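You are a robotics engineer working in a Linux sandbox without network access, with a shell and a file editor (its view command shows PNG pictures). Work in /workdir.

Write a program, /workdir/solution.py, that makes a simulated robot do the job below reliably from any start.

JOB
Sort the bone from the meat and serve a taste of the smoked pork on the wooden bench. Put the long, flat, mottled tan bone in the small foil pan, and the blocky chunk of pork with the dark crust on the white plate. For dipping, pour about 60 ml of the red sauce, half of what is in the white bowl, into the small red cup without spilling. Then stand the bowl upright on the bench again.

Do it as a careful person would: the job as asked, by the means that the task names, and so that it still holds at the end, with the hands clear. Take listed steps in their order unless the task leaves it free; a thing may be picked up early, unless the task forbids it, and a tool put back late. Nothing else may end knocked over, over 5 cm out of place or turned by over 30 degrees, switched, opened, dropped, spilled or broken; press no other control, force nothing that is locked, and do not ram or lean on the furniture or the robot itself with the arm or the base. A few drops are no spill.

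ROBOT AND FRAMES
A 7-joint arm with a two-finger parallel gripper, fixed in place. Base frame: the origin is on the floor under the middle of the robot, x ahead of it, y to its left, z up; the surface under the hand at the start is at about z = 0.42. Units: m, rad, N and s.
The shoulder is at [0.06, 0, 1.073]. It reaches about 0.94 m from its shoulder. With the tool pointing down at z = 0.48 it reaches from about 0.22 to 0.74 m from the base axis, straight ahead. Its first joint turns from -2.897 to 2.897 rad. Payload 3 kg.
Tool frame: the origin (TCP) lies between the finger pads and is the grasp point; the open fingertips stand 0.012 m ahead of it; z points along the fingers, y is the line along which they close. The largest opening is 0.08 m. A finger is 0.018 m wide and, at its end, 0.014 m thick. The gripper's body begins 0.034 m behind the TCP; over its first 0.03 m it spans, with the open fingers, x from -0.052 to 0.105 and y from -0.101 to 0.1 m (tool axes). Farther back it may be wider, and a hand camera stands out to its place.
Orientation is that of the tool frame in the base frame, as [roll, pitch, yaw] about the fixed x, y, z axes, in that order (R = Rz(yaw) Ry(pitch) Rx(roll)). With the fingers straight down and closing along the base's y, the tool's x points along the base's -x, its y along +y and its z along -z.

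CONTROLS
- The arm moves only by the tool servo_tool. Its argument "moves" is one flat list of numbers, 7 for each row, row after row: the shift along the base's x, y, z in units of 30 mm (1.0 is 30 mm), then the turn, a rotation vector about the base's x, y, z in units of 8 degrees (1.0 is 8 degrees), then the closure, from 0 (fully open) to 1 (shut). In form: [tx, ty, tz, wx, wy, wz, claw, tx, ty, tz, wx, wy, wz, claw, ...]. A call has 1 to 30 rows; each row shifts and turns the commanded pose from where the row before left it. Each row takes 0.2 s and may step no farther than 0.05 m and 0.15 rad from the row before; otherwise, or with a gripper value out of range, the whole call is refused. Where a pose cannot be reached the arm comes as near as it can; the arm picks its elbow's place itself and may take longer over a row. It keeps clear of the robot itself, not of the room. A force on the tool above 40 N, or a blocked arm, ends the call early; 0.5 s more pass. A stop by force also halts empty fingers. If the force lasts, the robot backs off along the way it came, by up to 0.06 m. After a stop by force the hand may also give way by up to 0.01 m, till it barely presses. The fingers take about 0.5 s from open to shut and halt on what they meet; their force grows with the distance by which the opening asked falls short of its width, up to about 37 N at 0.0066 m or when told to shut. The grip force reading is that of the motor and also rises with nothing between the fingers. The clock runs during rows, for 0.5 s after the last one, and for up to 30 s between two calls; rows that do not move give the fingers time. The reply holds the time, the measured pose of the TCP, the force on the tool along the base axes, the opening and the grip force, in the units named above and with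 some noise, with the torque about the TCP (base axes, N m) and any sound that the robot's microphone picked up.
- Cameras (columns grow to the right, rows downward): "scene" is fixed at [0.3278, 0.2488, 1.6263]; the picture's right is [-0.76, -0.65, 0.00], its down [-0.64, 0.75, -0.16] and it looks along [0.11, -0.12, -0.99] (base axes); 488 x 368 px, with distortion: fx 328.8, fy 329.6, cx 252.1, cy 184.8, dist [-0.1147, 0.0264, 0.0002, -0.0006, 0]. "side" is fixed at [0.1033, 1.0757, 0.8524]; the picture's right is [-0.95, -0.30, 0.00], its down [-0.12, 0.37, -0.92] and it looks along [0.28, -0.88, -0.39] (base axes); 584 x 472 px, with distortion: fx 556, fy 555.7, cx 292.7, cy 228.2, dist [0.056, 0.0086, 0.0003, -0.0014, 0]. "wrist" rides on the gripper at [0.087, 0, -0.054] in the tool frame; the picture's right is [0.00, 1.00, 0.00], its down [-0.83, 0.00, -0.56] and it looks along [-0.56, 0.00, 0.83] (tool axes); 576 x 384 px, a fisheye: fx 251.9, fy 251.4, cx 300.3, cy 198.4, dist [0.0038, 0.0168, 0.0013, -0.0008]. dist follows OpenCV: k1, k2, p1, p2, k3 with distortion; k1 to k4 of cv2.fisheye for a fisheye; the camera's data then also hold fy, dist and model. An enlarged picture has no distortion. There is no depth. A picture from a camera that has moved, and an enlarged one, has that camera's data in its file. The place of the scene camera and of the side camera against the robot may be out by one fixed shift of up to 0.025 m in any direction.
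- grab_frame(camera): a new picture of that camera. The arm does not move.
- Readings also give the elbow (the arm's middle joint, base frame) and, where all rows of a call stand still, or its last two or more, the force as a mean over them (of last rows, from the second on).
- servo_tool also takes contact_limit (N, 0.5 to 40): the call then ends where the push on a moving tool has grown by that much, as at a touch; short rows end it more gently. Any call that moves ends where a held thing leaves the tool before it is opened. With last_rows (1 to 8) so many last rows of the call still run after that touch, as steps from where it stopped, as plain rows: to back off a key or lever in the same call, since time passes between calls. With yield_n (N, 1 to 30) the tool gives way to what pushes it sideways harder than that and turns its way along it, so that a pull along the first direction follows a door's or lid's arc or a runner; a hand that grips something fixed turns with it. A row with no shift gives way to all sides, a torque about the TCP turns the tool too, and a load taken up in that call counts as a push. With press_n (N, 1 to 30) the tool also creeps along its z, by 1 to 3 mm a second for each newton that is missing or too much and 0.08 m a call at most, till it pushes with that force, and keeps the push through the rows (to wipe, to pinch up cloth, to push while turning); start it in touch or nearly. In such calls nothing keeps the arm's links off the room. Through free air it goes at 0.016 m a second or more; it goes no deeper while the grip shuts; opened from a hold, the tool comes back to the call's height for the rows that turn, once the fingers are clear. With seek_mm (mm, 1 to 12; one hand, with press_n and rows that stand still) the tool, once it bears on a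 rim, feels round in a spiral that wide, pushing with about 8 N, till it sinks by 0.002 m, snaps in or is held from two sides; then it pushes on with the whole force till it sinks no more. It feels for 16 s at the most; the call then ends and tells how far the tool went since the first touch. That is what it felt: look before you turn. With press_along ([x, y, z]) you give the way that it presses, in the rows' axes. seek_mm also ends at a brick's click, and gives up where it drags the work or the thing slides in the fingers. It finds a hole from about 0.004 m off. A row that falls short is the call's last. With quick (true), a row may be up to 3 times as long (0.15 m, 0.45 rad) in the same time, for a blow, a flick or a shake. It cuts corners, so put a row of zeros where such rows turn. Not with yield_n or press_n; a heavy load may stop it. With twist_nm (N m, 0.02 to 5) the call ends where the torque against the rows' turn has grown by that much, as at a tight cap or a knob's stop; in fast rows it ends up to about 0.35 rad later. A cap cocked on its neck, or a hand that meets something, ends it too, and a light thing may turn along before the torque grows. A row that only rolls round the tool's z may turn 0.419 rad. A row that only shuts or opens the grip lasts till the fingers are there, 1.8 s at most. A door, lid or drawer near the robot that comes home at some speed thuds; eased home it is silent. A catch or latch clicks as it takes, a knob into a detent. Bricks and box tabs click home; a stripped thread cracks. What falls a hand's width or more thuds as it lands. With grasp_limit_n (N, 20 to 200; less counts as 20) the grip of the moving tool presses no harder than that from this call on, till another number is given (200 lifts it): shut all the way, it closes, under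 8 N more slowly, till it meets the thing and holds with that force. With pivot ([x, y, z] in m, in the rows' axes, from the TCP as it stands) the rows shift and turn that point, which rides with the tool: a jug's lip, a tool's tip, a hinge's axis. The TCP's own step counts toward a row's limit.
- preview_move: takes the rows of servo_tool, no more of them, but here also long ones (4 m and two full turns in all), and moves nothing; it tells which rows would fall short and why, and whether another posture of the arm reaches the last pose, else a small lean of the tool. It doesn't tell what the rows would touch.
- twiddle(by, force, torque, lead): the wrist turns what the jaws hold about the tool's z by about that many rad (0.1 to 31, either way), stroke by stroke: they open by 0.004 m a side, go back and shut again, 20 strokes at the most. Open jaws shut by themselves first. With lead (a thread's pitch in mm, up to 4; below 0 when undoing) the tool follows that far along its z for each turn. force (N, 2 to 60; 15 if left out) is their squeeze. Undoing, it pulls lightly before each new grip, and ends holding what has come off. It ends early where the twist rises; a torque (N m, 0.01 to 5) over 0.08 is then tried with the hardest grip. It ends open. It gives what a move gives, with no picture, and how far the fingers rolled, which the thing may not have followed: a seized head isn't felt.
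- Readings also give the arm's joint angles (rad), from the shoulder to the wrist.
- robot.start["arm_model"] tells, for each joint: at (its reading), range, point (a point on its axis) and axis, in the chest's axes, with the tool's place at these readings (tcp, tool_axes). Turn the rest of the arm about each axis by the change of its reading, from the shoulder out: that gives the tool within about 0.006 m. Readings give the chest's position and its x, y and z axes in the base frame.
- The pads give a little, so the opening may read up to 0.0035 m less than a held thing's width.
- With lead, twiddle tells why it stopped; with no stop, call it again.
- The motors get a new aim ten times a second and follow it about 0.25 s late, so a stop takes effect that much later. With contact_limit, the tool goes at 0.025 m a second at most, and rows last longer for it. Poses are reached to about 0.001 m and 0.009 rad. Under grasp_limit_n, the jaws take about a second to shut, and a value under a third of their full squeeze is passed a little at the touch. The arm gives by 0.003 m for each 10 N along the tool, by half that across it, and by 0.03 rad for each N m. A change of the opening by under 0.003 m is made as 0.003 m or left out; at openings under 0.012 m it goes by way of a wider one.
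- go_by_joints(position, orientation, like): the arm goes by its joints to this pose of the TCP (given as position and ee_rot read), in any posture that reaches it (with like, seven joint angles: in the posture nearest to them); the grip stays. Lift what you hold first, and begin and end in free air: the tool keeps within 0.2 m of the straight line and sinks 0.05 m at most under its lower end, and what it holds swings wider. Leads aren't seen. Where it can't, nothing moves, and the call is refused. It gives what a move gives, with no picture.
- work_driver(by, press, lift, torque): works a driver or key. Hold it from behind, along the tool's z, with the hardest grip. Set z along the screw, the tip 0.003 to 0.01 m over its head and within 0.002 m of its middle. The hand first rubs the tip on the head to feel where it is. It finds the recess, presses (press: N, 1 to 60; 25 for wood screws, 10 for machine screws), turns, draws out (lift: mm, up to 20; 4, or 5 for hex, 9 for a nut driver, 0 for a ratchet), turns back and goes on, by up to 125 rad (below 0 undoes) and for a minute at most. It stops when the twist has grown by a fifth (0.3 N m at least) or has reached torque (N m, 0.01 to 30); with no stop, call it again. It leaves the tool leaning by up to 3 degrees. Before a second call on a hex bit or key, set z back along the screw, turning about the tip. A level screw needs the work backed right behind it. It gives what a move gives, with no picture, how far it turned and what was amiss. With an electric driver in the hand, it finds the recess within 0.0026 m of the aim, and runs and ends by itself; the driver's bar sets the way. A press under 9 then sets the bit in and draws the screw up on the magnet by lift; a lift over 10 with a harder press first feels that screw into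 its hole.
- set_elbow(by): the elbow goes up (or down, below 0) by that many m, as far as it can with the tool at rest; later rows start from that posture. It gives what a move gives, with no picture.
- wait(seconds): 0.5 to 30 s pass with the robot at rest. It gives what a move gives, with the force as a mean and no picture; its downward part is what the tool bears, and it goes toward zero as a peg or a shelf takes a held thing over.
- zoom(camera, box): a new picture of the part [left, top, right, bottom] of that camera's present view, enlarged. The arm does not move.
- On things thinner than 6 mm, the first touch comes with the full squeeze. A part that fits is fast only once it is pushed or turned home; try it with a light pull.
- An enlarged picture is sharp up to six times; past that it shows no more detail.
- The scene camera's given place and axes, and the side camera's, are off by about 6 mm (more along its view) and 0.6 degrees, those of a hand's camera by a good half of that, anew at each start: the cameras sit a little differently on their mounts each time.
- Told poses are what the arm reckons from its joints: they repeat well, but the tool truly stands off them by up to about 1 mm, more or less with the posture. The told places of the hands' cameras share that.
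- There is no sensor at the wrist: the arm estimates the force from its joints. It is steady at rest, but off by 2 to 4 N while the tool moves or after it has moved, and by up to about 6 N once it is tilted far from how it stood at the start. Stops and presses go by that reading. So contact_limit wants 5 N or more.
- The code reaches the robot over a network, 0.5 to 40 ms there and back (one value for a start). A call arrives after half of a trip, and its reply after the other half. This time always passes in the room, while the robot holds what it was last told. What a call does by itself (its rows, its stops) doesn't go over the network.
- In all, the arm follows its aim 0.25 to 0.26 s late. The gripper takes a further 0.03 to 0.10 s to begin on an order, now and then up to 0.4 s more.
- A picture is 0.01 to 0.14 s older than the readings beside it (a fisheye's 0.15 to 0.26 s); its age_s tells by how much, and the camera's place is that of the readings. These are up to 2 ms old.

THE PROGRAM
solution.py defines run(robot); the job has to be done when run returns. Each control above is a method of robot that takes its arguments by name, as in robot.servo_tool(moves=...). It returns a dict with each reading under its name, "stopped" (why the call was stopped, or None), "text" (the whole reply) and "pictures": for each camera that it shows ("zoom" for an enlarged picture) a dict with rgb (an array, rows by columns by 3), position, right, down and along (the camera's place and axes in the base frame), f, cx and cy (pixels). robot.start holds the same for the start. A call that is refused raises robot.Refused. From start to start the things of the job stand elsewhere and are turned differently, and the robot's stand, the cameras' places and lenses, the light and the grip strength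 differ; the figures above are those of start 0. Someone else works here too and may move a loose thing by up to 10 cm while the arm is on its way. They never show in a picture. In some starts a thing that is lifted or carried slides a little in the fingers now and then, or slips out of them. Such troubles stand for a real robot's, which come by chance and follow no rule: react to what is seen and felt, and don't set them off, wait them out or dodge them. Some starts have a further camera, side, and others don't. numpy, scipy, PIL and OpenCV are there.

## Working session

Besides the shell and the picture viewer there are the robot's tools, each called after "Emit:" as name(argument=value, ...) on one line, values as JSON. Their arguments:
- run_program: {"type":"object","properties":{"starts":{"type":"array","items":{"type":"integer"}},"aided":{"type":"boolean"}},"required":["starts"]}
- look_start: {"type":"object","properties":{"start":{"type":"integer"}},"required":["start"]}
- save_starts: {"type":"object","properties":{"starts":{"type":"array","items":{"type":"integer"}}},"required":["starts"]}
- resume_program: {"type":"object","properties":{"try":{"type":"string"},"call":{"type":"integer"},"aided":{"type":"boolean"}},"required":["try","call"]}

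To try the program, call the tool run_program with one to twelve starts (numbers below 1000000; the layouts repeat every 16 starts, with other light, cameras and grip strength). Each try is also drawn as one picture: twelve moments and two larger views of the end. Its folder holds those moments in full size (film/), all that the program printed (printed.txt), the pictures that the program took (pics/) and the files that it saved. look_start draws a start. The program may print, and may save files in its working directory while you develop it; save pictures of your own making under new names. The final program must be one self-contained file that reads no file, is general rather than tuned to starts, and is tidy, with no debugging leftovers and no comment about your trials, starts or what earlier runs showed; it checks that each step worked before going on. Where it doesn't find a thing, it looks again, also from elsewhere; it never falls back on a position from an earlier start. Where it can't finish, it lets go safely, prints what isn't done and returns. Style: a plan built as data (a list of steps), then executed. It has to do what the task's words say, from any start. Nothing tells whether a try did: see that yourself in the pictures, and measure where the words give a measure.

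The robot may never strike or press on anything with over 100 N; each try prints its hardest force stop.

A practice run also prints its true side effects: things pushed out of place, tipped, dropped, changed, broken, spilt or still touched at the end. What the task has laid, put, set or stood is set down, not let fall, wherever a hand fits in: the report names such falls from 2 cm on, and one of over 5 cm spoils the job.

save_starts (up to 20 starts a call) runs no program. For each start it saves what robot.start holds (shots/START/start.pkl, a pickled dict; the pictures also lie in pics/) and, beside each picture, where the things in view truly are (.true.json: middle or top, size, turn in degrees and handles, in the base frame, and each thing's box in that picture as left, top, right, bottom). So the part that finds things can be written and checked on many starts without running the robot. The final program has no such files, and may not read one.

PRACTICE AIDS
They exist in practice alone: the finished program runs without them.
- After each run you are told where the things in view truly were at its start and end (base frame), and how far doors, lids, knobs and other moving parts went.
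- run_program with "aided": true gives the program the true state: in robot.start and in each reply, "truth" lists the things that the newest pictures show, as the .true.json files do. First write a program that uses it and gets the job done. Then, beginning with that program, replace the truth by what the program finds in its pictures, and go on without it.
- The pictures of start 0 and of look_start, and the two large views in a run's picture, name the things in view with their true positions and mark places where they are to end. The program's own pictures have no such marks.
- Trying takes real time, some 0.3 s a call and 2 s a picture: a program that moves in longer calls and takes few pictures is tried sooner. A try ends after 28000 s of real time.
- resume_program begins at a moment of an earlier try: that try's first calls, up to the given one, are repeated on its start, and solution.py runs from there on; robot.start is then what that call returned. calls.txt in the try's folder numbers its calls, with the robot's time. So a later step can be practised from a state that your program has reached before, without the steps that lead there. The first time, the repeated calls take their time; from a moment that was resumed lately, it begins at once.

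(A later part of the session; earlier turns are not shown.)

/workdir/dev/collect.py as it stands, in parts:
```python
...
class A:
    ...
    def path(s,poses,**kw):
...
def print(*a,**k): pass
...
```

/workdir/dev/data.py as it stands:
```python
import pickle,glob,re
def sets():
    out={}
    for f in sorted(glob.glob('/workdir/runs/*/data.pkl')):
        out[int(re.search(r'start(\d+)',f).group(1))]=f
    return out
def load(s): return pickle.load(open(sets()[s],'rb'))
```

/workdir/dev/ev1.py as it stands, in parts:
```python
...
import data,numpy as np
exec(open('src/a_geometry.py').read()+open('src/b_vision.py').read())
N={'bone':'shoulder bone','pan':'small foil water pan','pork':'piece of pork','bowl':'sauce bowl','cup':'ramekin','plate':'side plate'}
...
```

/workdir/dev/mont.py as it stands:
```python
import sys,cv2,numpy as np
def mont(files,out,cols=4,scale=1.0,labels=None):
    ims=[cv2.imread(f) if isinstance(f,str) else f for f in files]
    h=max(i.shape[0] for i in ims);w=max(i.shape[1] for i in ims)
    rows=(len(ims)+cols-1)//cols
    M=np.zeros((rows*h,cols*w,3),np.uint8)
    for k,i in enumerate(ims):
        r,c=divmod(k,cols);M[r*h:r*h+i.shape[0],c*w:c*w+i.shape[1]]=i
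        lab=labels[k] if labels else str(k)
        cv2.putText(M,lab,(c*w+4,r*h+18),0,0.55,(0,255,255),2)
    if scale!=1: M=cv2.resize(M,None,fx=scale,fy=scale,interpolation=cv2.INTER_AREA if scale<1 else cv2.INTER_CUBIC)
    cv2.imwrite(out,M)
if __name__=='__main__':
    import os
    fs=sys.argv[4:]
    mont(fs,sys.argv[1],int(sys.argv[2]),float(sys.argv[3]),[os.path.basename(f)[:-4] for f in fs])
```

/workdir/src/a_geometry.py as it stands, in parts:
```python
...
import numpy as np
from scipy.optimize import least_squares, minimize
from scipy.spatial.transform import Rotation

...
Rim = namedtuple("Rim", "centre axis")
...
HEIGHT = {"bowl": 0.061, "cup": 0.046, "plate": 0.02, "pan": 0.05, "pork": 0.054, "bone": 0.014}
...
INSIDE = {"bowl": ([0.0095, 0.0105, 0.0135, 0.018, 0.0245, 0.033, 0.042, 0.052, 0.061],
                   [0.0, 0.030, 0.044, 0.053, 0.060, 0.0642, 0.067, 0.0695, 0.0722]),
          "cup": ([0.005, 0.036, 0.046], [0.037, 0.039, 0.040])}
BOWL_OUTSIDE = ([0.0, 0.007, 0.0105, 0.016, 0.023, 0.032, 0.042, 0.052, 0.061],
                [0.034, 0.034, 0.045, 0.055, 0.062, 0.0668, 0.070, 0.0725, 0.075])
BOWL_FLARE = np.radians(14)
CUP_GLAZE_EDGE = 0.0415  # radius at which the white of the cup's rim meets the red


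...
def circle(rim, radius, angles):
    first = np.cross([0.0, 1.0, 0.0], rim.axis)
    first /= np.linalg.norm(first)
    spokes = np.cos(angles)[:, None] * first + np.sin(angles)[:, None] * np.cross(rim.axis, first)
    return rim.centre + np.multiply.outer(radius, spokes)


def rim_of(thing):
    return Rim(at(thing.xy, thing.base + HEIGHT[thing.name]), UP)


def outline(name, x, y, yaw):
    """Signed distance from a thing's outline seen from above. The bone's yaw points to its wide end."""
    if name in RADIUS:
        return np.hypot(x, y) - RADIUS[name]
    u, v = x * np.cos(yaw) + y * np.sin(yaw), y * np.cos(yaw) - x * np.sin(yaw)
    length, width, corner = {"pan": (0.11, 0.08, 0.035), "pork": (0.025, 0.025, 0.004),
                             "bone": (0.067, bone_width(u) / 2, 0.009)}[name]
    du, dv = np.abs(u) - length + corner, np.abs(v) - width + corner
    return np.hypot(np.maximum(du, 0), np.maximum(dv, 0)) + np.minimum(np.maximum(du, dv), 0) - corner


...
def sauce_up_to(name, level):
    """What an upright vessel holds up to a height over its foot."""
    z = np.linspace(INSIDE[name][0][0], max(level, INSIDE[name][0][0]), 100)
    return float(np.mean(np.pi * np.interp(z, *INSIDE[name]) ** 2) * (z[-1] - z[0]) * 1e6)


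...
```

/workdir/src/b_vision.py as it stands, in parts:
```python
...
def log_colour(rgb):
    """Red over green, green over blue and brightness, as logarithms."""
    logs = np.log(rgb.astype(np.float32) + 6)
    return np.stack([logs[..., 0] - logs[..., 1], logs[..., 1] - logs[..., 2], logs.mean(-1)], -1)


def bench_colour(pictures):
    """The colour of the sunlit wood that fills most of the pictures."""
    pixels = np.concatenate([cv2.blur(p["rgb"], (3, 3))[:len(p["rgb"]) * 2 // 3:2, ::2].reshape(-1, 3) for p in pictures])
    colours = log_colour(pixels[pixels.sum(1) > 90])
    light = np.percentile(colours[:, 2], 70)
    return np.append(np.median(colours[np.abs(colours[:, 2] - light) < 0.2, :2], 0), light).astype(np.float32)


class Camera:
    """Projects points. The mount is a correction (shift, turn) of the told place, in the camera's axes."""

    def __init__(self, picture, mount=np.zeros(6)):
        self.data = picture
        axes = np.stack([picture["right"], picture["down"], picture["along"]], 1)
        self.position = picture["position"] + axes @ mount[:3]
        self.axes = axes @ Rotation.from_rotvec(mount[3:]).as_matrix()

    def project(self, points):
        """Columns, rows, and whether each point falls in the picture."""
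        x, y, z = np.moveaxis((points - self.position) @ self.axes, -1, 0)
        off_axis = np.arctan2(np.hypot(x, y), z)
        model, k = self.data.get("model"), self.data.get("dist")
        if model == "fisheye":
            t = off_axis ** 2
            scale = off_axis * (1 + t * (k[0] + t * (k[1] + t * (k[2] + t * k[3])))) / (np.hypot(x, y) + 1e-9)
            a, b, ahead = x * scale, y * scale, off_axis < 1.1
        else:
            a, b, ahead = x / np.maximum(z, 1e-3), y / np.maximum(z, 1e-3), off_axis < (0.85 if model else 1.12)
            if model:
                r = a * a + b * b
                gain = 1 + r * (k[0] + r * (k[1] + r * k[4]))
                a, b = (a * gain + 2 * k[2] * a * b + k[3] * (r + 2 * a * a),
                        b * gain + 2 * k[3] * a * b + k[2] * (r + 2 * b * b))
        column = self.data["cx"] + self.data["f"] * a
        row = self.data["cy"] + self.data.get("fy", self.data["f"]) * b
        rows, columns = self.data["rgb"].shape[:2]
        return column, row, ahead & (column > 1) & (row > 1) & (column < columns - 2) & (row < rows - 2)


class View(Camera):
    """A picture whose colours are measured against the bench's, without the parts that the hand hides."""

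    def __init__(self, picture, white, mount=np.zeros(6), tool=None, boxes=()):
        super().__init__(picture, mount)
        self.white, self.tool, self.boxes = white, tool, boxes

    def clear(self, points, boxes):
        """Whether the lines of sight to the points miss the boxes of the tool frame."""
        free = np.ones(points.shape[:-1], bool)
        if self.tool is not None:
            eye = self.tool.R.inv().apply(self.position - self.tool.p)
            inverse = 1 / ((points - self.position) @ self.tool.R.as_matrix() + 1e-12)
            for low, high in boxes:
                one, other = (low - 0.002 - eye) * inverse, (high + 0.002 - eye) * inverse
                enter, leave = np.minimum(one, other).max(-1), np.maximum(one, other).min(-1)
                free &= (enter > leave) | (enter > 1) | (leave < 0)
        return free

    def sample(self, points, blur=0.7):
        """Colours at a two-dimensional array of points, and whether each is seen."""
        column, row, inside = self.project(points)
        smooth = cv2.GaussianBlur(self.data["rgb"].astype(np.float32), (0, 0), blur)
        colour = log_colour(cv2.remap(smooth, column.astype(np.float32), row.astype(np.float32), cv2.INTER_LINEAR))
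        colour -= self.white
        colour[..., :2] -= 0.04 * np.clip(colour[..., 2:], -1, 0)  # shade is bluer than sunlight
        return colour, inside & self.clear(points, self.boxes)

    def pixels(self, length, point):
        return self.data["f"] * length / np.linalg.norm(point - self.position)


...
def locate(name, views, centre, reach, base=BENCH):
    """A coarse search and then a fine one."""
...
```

```bash
cd /workdir && python3 - <<'E'
s=open('src/b_vision.py').read()
old=s[s.index('class View(Camera):'):s.index('    def sample(self, points')]
new='''class View(Camera):
    """A picture whose colours are measured against the bench's, without the parts that the hand and its load hide."""

    def __init__(self, picture, white, mount=np.zeros(3), tool=None, boxes=(), bowl=None):
        super().__init__(picture, mount)
        self.white, self.tool, self.boxes, self.bowl = white, tool, boxes, bowl

    def through(self, points, rim, radius):
        """Whether the lines of sight to the points pass through a disc."""
        rays = points - self.position
        share = (rim.centre - self.position) @ rim.axis / (rays @ rim.axis + 1e-12)
        miss = np.linalg.norm(self.position + share[..., None] * rays - rim.centre, axis=-1)
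        return (share > 0) & (share < 1) & (miss < radius)

    def clear(self, points):
        """Whether the lines of sight to the points miss the boxes of the tool frame and a held bowl."""
        free = np.ones(points.shape[:-1], bool)
        if self.tool is not None:
            eye = self.tool.R.inv().apply(self.position - self.tool.p)
            inverse = 1 / ((points - self.position) @ self.tool.R.as_matrix() + 1e-12)
            for low, high in self.boxes:
                one, other = (low - 0.002 - eye) * inverse, (high + 0.002 - eye) * inverse
                enter, leave = np.minimum(one, other).max(-1), np.maximum(one, other).min(-1)
                free &= (enter > leave) | (enter > 1) | (leave < 0)
        if self.bowl is not None:
            for height, radius in zip(*BOWL_OUTSIDE):
                free &= ~self.through(points, section(self.bowl, "bowl", height), radius + 0.002)
        return free

'''
s=s.replace(old,new).replace('inside & self.clear(points, self.boxes)','inside & self.clear(points)')
old=s[s.index('class Camera:'):s.index('    def project(self')]
new='''class Camera:
    """Projects points. The mount is a correction of the camera's told place, in its own axes."""

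    def __init__(self, picture, mount=np.zeros(3)):
        self.data = picture
        self.axes = np.stack([picture["right"], picture["down"], picture["along"]], 1)
        self.position = picture["position"] + self.axes @ mount

'''
s=s.replace(old,new)
s=s.rstrip()+'''


def fit_rim(view, rim, radii, shift, turn=0.0, pivot=None):
    """The pose of a rim whose circles best follow the picture's edges, and how well they do, from 0 to 1.

    The search spreads by the shift along each axis and by the turn about the pivot, and narrows from round to round.
    """
    pivot = rim.centre if pivot is None else pivot
    curves = circle(rim, np.array(radii), np.linspace(0, 2 * np.pi, 120))
    column, row, inside = view.project(curves)
    seen = inside & view.clear(curves)
    if seen.mean() < 0.15:
        return rim, 0.0
    bearing = np.arctan2(np.gradient(column, axis=1), -np.gradient(row, axis=1))[seen]
    random = np.random.default_rng(0)
    mean, spread = np.zeros(6), np.diag(np.append(np.broadcast_to(shift, 3), np.broadcast_to(turn, 3)) ** 2 + 1e-14)
    for blur in (0.0024, 0.0012, 0.0006, 0.0003):
        sigma = max(view.pixels(blur, rim.centre), 0.8)
        smooth = cv2.GaussianBlur(log_colour(view.data["rgb"]), (0, 0), sigma)
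        dy, dx = np.gradient(smooth * sigma, axis=(0, 1))
        tensor = np.dstack([(dx * dx - dy * dy).sum(-1), 2 * (dx * dy).sum(-1)])
        tensor /= np.sqrt((dx * dx + dy * dy).sum(-1) + 0.01 ** 2)[..., None] ** 1.5
        for _ in range(5):
            trials = random.multivariate_normal(mean, spread, 400)
            turned = np.einsum("cij,pj->cpi", Rotation.from_rotvec(trials[:, 3:]).as_matrix(), curves[seen] - pivot)
            column, row, _ = view.project(pivot + trials[:, None, :3] + turned)
            found = cv2.remap(tensor.astype(np.float32), column.astype(np.float32), row.astype(np.float32), cv2.INTER_LINEAR)
            agree = np.maximum(found[..., 0] * np.cos(2 * bearing) + found[..., 1] * np.sin(2 * bearing), 0)
            best = np.argsort(-agree.mean(1))[:40]
            spread = 0.3 * spread + 0.7 * (trials[best] - mean).T @ (trials[best] - mean) / len(best)
            mean = trials[best].mean(0)
    turned = Rotation.from_rotvec(mean[3:])
    return Rim(pivot + mean[:3] + turned.apply(rim.centre - pivot), turned.apply(rim.axis)), float(np.mean(agree[best[0]] > 0.06))


def sauce_in(view, name, rim):
    """The ml in an upright vessel, from the height at which its wall gives way to the sauce; None if that isn't seen."""
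    heights, radii = INSIDE[name]
    levels = np.arange(heights[0] + 0.001, heights[-1] - 0.005, 0.0002)
    angles = np.linspace(0, 2 * np.pi, 120)
    wall = np.array([circle(section(rim, name, z), np.interp(z, heights, radii), angles) for z in levels])
    colour, seen = view.sample(wall, max(view.pixels(0.0003, rim.centre), 0.7))
    seen &= view.through(wall, rim, radii[-1] - 0.001)
    pale = colour[..., 2] - (colour[..., 0] - colour[..., 1])
    rise, seen = np.clip(pale[8:] - pale[:-8], -0.6, 0.6), seen[8:] & seen[:-8]
    step = (rise * seen).sum(1) / np.maximum(seen.sum(1), 10)
    return sauce_up_to(name, levels[4 + np.argmax(step)]) if step.max() > 0.2 else None


'''
open('src/b_vision.py','w').write(s)
s=open('src/a_geometry.py').read()
s=s.replace('''def outline(name, x, y, yaw):''','''def section(rim, name, height):
    """A vessel's cross-section at a height over its foot."""
    return Rim(rim.centre + (height - HEIGHT[name]) * rim.axis, rim.axis)


def outline(name, x, y, yaw):''')
s=s.replace("from scipy.optimize import least_squares, minimize\n","")
open('src/a_geometry.py','w').write(s)
E
cat > /tmp/r.py <<'E'
import sys,time;sys.path.insert(0,'dev')
import data,numpy as np,cv2,cam
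from mont import mont
exec(open('src/a_geometry.py').read()+open('src/b_vision.py').read())
for s in range(16,32):
    D=data.load(s); white=bench_colour([d[1] for d in D[1:4]]);o=[]
    for n,tag,radii in(('bowl','sauce bowl',[.075]),('cup','ramekin',[.0415])):
        d=[d for d in D if d[0]==tag][0]
        v=View(d[1],white); t=d[2][tag]
        b=locate(n,[v],np.array(t['centre']),(.03,.03)); t0=time.time()
        rim,q=fit_rim(v,rim_of(b),radii,[.002,.002,.005]); 
        o+=[n,np.round((rim.centre-np.array(t['centre'][:2]+[.42+HEIGHT[n]]))*1e3,1),'%.2f'%q,'%.1fs'%(time.time()-t0),sauce_in(v,n,rim)]
    print(s,*o)
E
python3 /tmp/r.py
```

```text
16 bowl [-4.5  1.5  5.1] 1.00 0.3s 101.26449042346822 cup [ 0.8 -0.4 11.2] 0.99 0.3s None
17 bowl [-1.8  6.8 -1.4] 0.99 0.2s 103.45127677239931 cup [-0.5  3.8  7.5] 1.00 0.2s None
18 bowl [ 1.3  3.  -6.6] 1.00 0.2s 101.26449042346822 cup [0.4 2.1 1.5] 1.00 0.3s None
19 bowl [-2.9  4.4  1.2] 1.00 0.2s 101.26449042346822 cup [-1.9  4.6  8.9] 1.00 0.3s None
20 bowl [-5.  -1.1 -3.8] 1.00 0.2s 101.26449042346822 cup [-6.4  1.5  5.1] 1.00 0.2s None
21 bowl [0.5 2.8 2.6] 0.99 0.2s 103.45127677239931 cup [-1.3  1.6 10.4] 1.00 0.2s None
22 bowl [-0.4 -1.   1.5] 1.00 0.3s 103.45127677239931 cup [-1.3 -2.4  9.9] 1.00 0.2s None
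23 bowl [ 0.4  0.2 -3.7] 1.00 0.2s 101.26449042346822 cup [-3.3 -2.3  2.1] 1.00 0.2s None
24 bowl [ 1.1  4.5 -7.3] 1.00 0.2s 103.45127677239931 cup [ 1.4 -2.5  0.3] 1.00 0.3s None
25 bowl [-1.5 -4.1  4.6] 0.99 0.2s 99.09273523431148 cup [-4.6 -2.  13.9] 1.00 0.3s None
26 bowl [ 0.7  3.8 -8. ] 1.00 0.2s 103.45127677239931 cup [-0.3  3.7  0.3] 1.00 0.3s None
27 bowl [-1.7  2.1 -3.1] 0.99 0.2s 101.26449042346822 cup [3.  0.7 2.5] 0.98 0.2s None
28 bowl [ 0.3  3.5 -5.1] 1.00 0.2s 99.09273523431148 cup [2.7 3.2 0.6] 1.00 0.3s None
29 bowl [-4.2  0.1  3.7] 0.99 0.2s 103.45127677239931 cup [-7.4 -0.3 11.3] 1.00 0.3s None
30 bowl [ 4.  -4.1  2.5] 0.97 0.2s 103.45127677239931 cup [-1.3 -5.5 10.8] 1.00 0.2s None
31 bowl [-2.7  0.8 -0.6] 1.00 0.2s 103.45127677239931 cup [-4.2  3.5  8.9] 1.00 0.2s None
```

```bash
cd /workdir && cat > /tmp/r.py <<'E'
import sys,time;sys.path.insert(0,'dev')
import data,numpy as np,cv2,cam
from mont import mont
exec(open('src/a_geometry.py').read()+open('src/b_vision.py').read())
ims=[]
for s in (17,20,27,30,24,22):
    D=data.load(s); white=bench_colour([d[1] for d in D[1:4]]);o=[]
    d=[d for d in D if d[0]=='ramekin'][0]
    v=View(d[1],white); t=d[2]['ramekin']
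    b=locate('cup',[v],np.array(t['centre']),(.03,.03))
    rim,q=fit_rim(v,rim_of(b),[.043],[.002,.002,.005]); 
    im=cv2.resize(d[1]['rgb'][:,:,::-1],None,fx=1.5,fy=1.5,interpolation=cv2.INTER_CUBIC)
    for r,c in ((.043,(0,255,0)),(.040,(255,255,0)),(.045,(255,0,0))):
        u,w,_=v.project(circle(rim,r,np.linspace(0,6.28,40)))
        for a,bb in zip(u,w): cv2.circle(im,(int((a+.5)*1.5),int((bb+.5)*1.5)),1,c,-1)
    u,w,_=v.project(rim.centre); u=int(u*1.5);w=int(w*1.5)
    ims.append(im[max(0,w-280):w+230,max(0,u-255):u+255])
mont(ims,'view/a.png',3,1)
E
python3 /tmp/r.py
```

```text
(no output)
```

View /workdir/view/a.png

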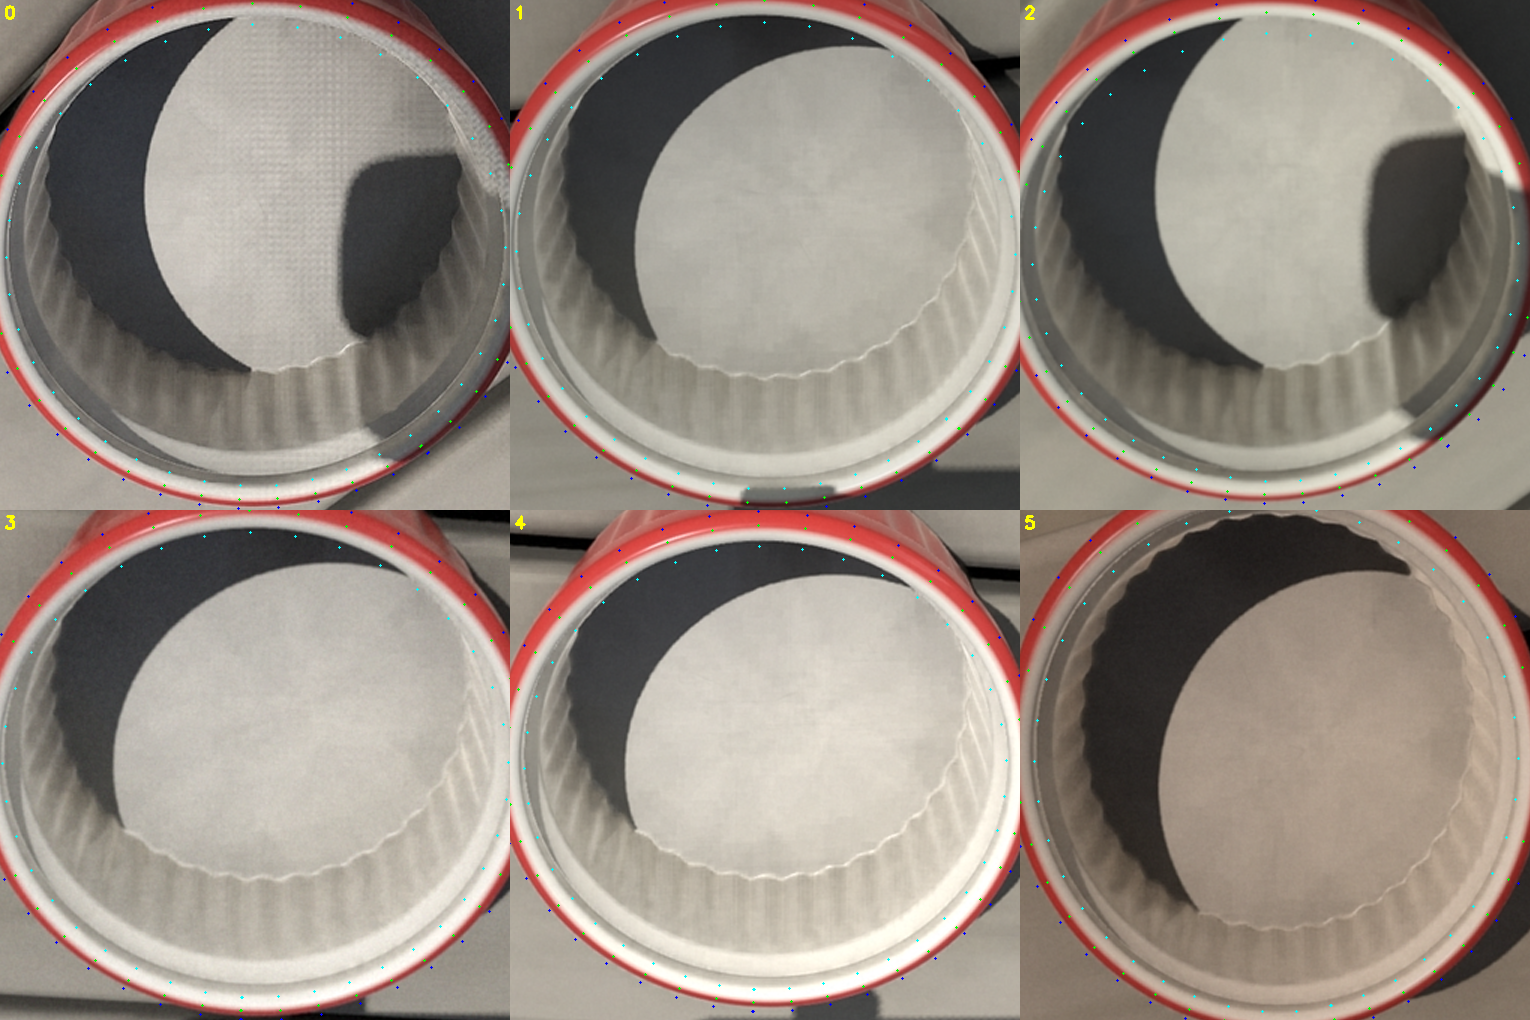

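```bash
cd /workdir && python3 - <<'E'
s=open('src/b_vision.py').read()
old=s[s.index('def fit_rim('):s.index('def sauce_in(')]
new='''def fit_rim(view, name, rim, shift, turn=0.0, pivot=None):
    """The pose at which a vessel's rim best follows the picture's edges, and the part of the rim that does.

    The search spreads by the shift along each axis and by the turn about the pivot, and narrows from round to round.
    """
    pivot = rim.centre if pivot is None else pivot
    curves = circle(rim, np.array(RIM_EDGES[name]), np.linspace(0, 2 * np.pi, 120))
    column, row, inside = view.project(curves)
    seen = inside & view.clear(curves)
    if seen.mean() < 0.15:
        return rim, 0.0
    outward = np.arctan2(np.gradient(column, axis=1), -np.gradient(row, axis=1))[seen][:, None]
    random = np.random.default_rng(0)
    mean, spread = np.zeros(6), np.diag(np.append(np.broadcast_to(shift, 3), np.broadcast_to(turn, 3)) ** 2 + 1e-14)
    for blur in (0.0024, 0.0012, 0.0006, 0.0003):
        sigma = max(view.pixels(blur, rim.centre), 0.8)
        slopes = np.gradient(cv2.GaussianBlur(log_colour(view.data["rgb"]) * np.float32(sigma), (0, 0), sigma), axis=(0, 1))
        for _ in range(5):
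            trials = random.multivariate_normal(mean, spread, 400)
            turned = (curves[seen] - pivot) @ Rotation.from_rotvec(-trials[:, 3:]).as_matrix()
            column, row, _ = view.project(pivot + trials[:, None, :3] + turned)
            dy, dx = (cv2.remap(s, column.astype(np.float32), row.astype(np.float32), cv2.INTER_LINEAR) for s in slopes)
            across, along = dx * np.cos(outward) + dy * np.sin(outward), dy * np.cos(outward) - dx * np.sin(outward)
            contrast = across[..., 0] if name == "cup" else np.linalg.norm(across, axis=-1) - np.linalg.norm(along, axis=-1)
            best = np.argsort(-np.sqrt(np.maximum(contrast, 0) + 0.002).mean(1))[:40]
            spread = 0.3 * spread + 0.7 * (trials[best] - mean).T @ (trials[best] - mean) / len(best)
            mean = trials[best].mean(0)
    turned = Rotation.from_rotvec(mean[3:])
    fitted = Rim(pivot + mean[:3] + turned.apply(rim.centre - pivot), turned.apply(rim.axis))
    return fitted, float(np.mean(contrast[best[0]] > 0.015))


'''
s=s.replace(old,new)
open('src/b_vision.py','w').write(s)
s=open('src/a_geometry.py').read()
s=s.replace('''CUP_GLAZE_EDGE = 0.0415  # radius at which the white of the cup's rim meets the red
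''','''# Radii of the edges that show on a rim; on the cup, that is where its white meets its red.
RIM_EDGES = {"bowl": [0.075], "cup": [0.0425]}
''')
open('src/a_geometry.py','w').write(s)
E
cat > /tmp/r.py <<'E'
import sys,time;sys.path.insert(0,'dev')
import data,numpy as np,cv2,cam
from mont import mont
exec(open('src/a_geometry.py').read()+open('src/b_vision.py').read())
M=[]
for s in range(16,32):
    D=data.load(s); white=bench_colour([d[1] for d in D[1:4]]);o=[];m=[]
    for n,tag in(('bowl','sauce bowl'),('cup','ramekin')):
        d=[d for d in D if d[0]==tag][0]
        v=View(d[1],white); t=d[2][tag]
        b=locate(n,[v],np.array(t['centre']),(.03,.03)); t0=time.time()
        rim,q=fit_rim(v,n,rim_of(b),[.002,.002,.005]); 
        e=(rim.centre-np.array(t['centre'][:2]+[.42+HEIGHT[n]]))*1e3
        e=Rotation.from_euler('xyz',d[3]['e']).inv().apply(e); m.append(e)
        o+=[n,np.round(e,1),'%.2f'%q,'%.1fs'%(time.time()-t0)]
    M.append(m)
    print(s,*o)
M=np.array(M);print(M.mean(0),M.std(0),(M[:,1]-M[:,0]).mean(0),(M[:,1]-M[:,0]).std(0))
E
python3 /tmp/r.py
```

```text
16 bowl [ 3.2  2.9 -3.7] 0.80 0.2s cup [-0.4 -1.4 -9.6] 1.00 0.1s
17 bowl [3.3 6.2 1.3] 0.99 0.2s cup [ 0.9  2.6 -3.2] 1.00 0.1s
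18 bowl [-2.5  2.2  6.6] 1.00 0.2s cup [-2.1  2.1  3.1] 1.00 0.1s
19 bowl [ 1.2  5.1 -1.2] 1.00 0.2s cup [ 0.8  4.3 -4.5] 1.00 0.1s
20 bowl [ 4.1 -3.1  3.8] 1.00 0.2s cup [ 3.4 -4.1 -0.6] 1.00 0.1s
21 bowl [-1.   2.7 -2.6] 0.98 0.2s cup [-0.8  1.7 -6.1] 1.00 0.1s
22 bowl [ 0.8 -0.7 -1.5] 1.00 0.2s cup [-0.3 -2.7 -5.6] 1.00 0.2s
23 bowl [-0.5 -0.1  3.7] 1.00 0.2s cup [ 1.7 -1.3  2.5] 1.00 0.2s
24 bowl [-3.4  3.3  7.3] 1.00 0.2s cup [-3.3 -2.7  4.2] 1.00 0.2s
25 bowl [ 2.9 -3.3 -4.6] 0.99 0.2s cup [ 2.4 -2.5 -9.6] 1.00 0.2s
26 bowl [0.3 3.8 8. ] 0.98 0.2s cup [0.9 2.5 4.3] 1.00 0.2s
27 bowl [1.3 2.3 3. ] 0.99 0.2s cup [-1.6  0.9 -1. ] 1.00 0.2s
28 bowl [0.9 3.4 5.1] 0.99 0.2s cup [-0.7  3.3  1.5] 1.00 0.2s
29 bowl [ 4.   1.5 -3.6] 0.99 0.2s cup [ 5.4  0.1 -6.9] 1.00 0.2s
30 bowl [-1.4 -5.6 -2.5] 0.97 0.2s cup [-0.3 -5.5 -6.4] 1.00 0.2s
31 bowl [2.5 1.2 0.6] 1.00 0.2s cup [ 3.4  0.8 -3.2] 1.00 0.2s
[[ 0.98685612  1.3641161   1.23363666]
 [ 0.58181712 -0.12024235 -2.56310089]] [[2.21348295 3.09154775 4.07233118]
 [2.20352652 2.75970339 4.55008879]] [-0.40503901 -1.48435846 -3.79673755] [1.5596877  1.68427095 0.96296827]
```

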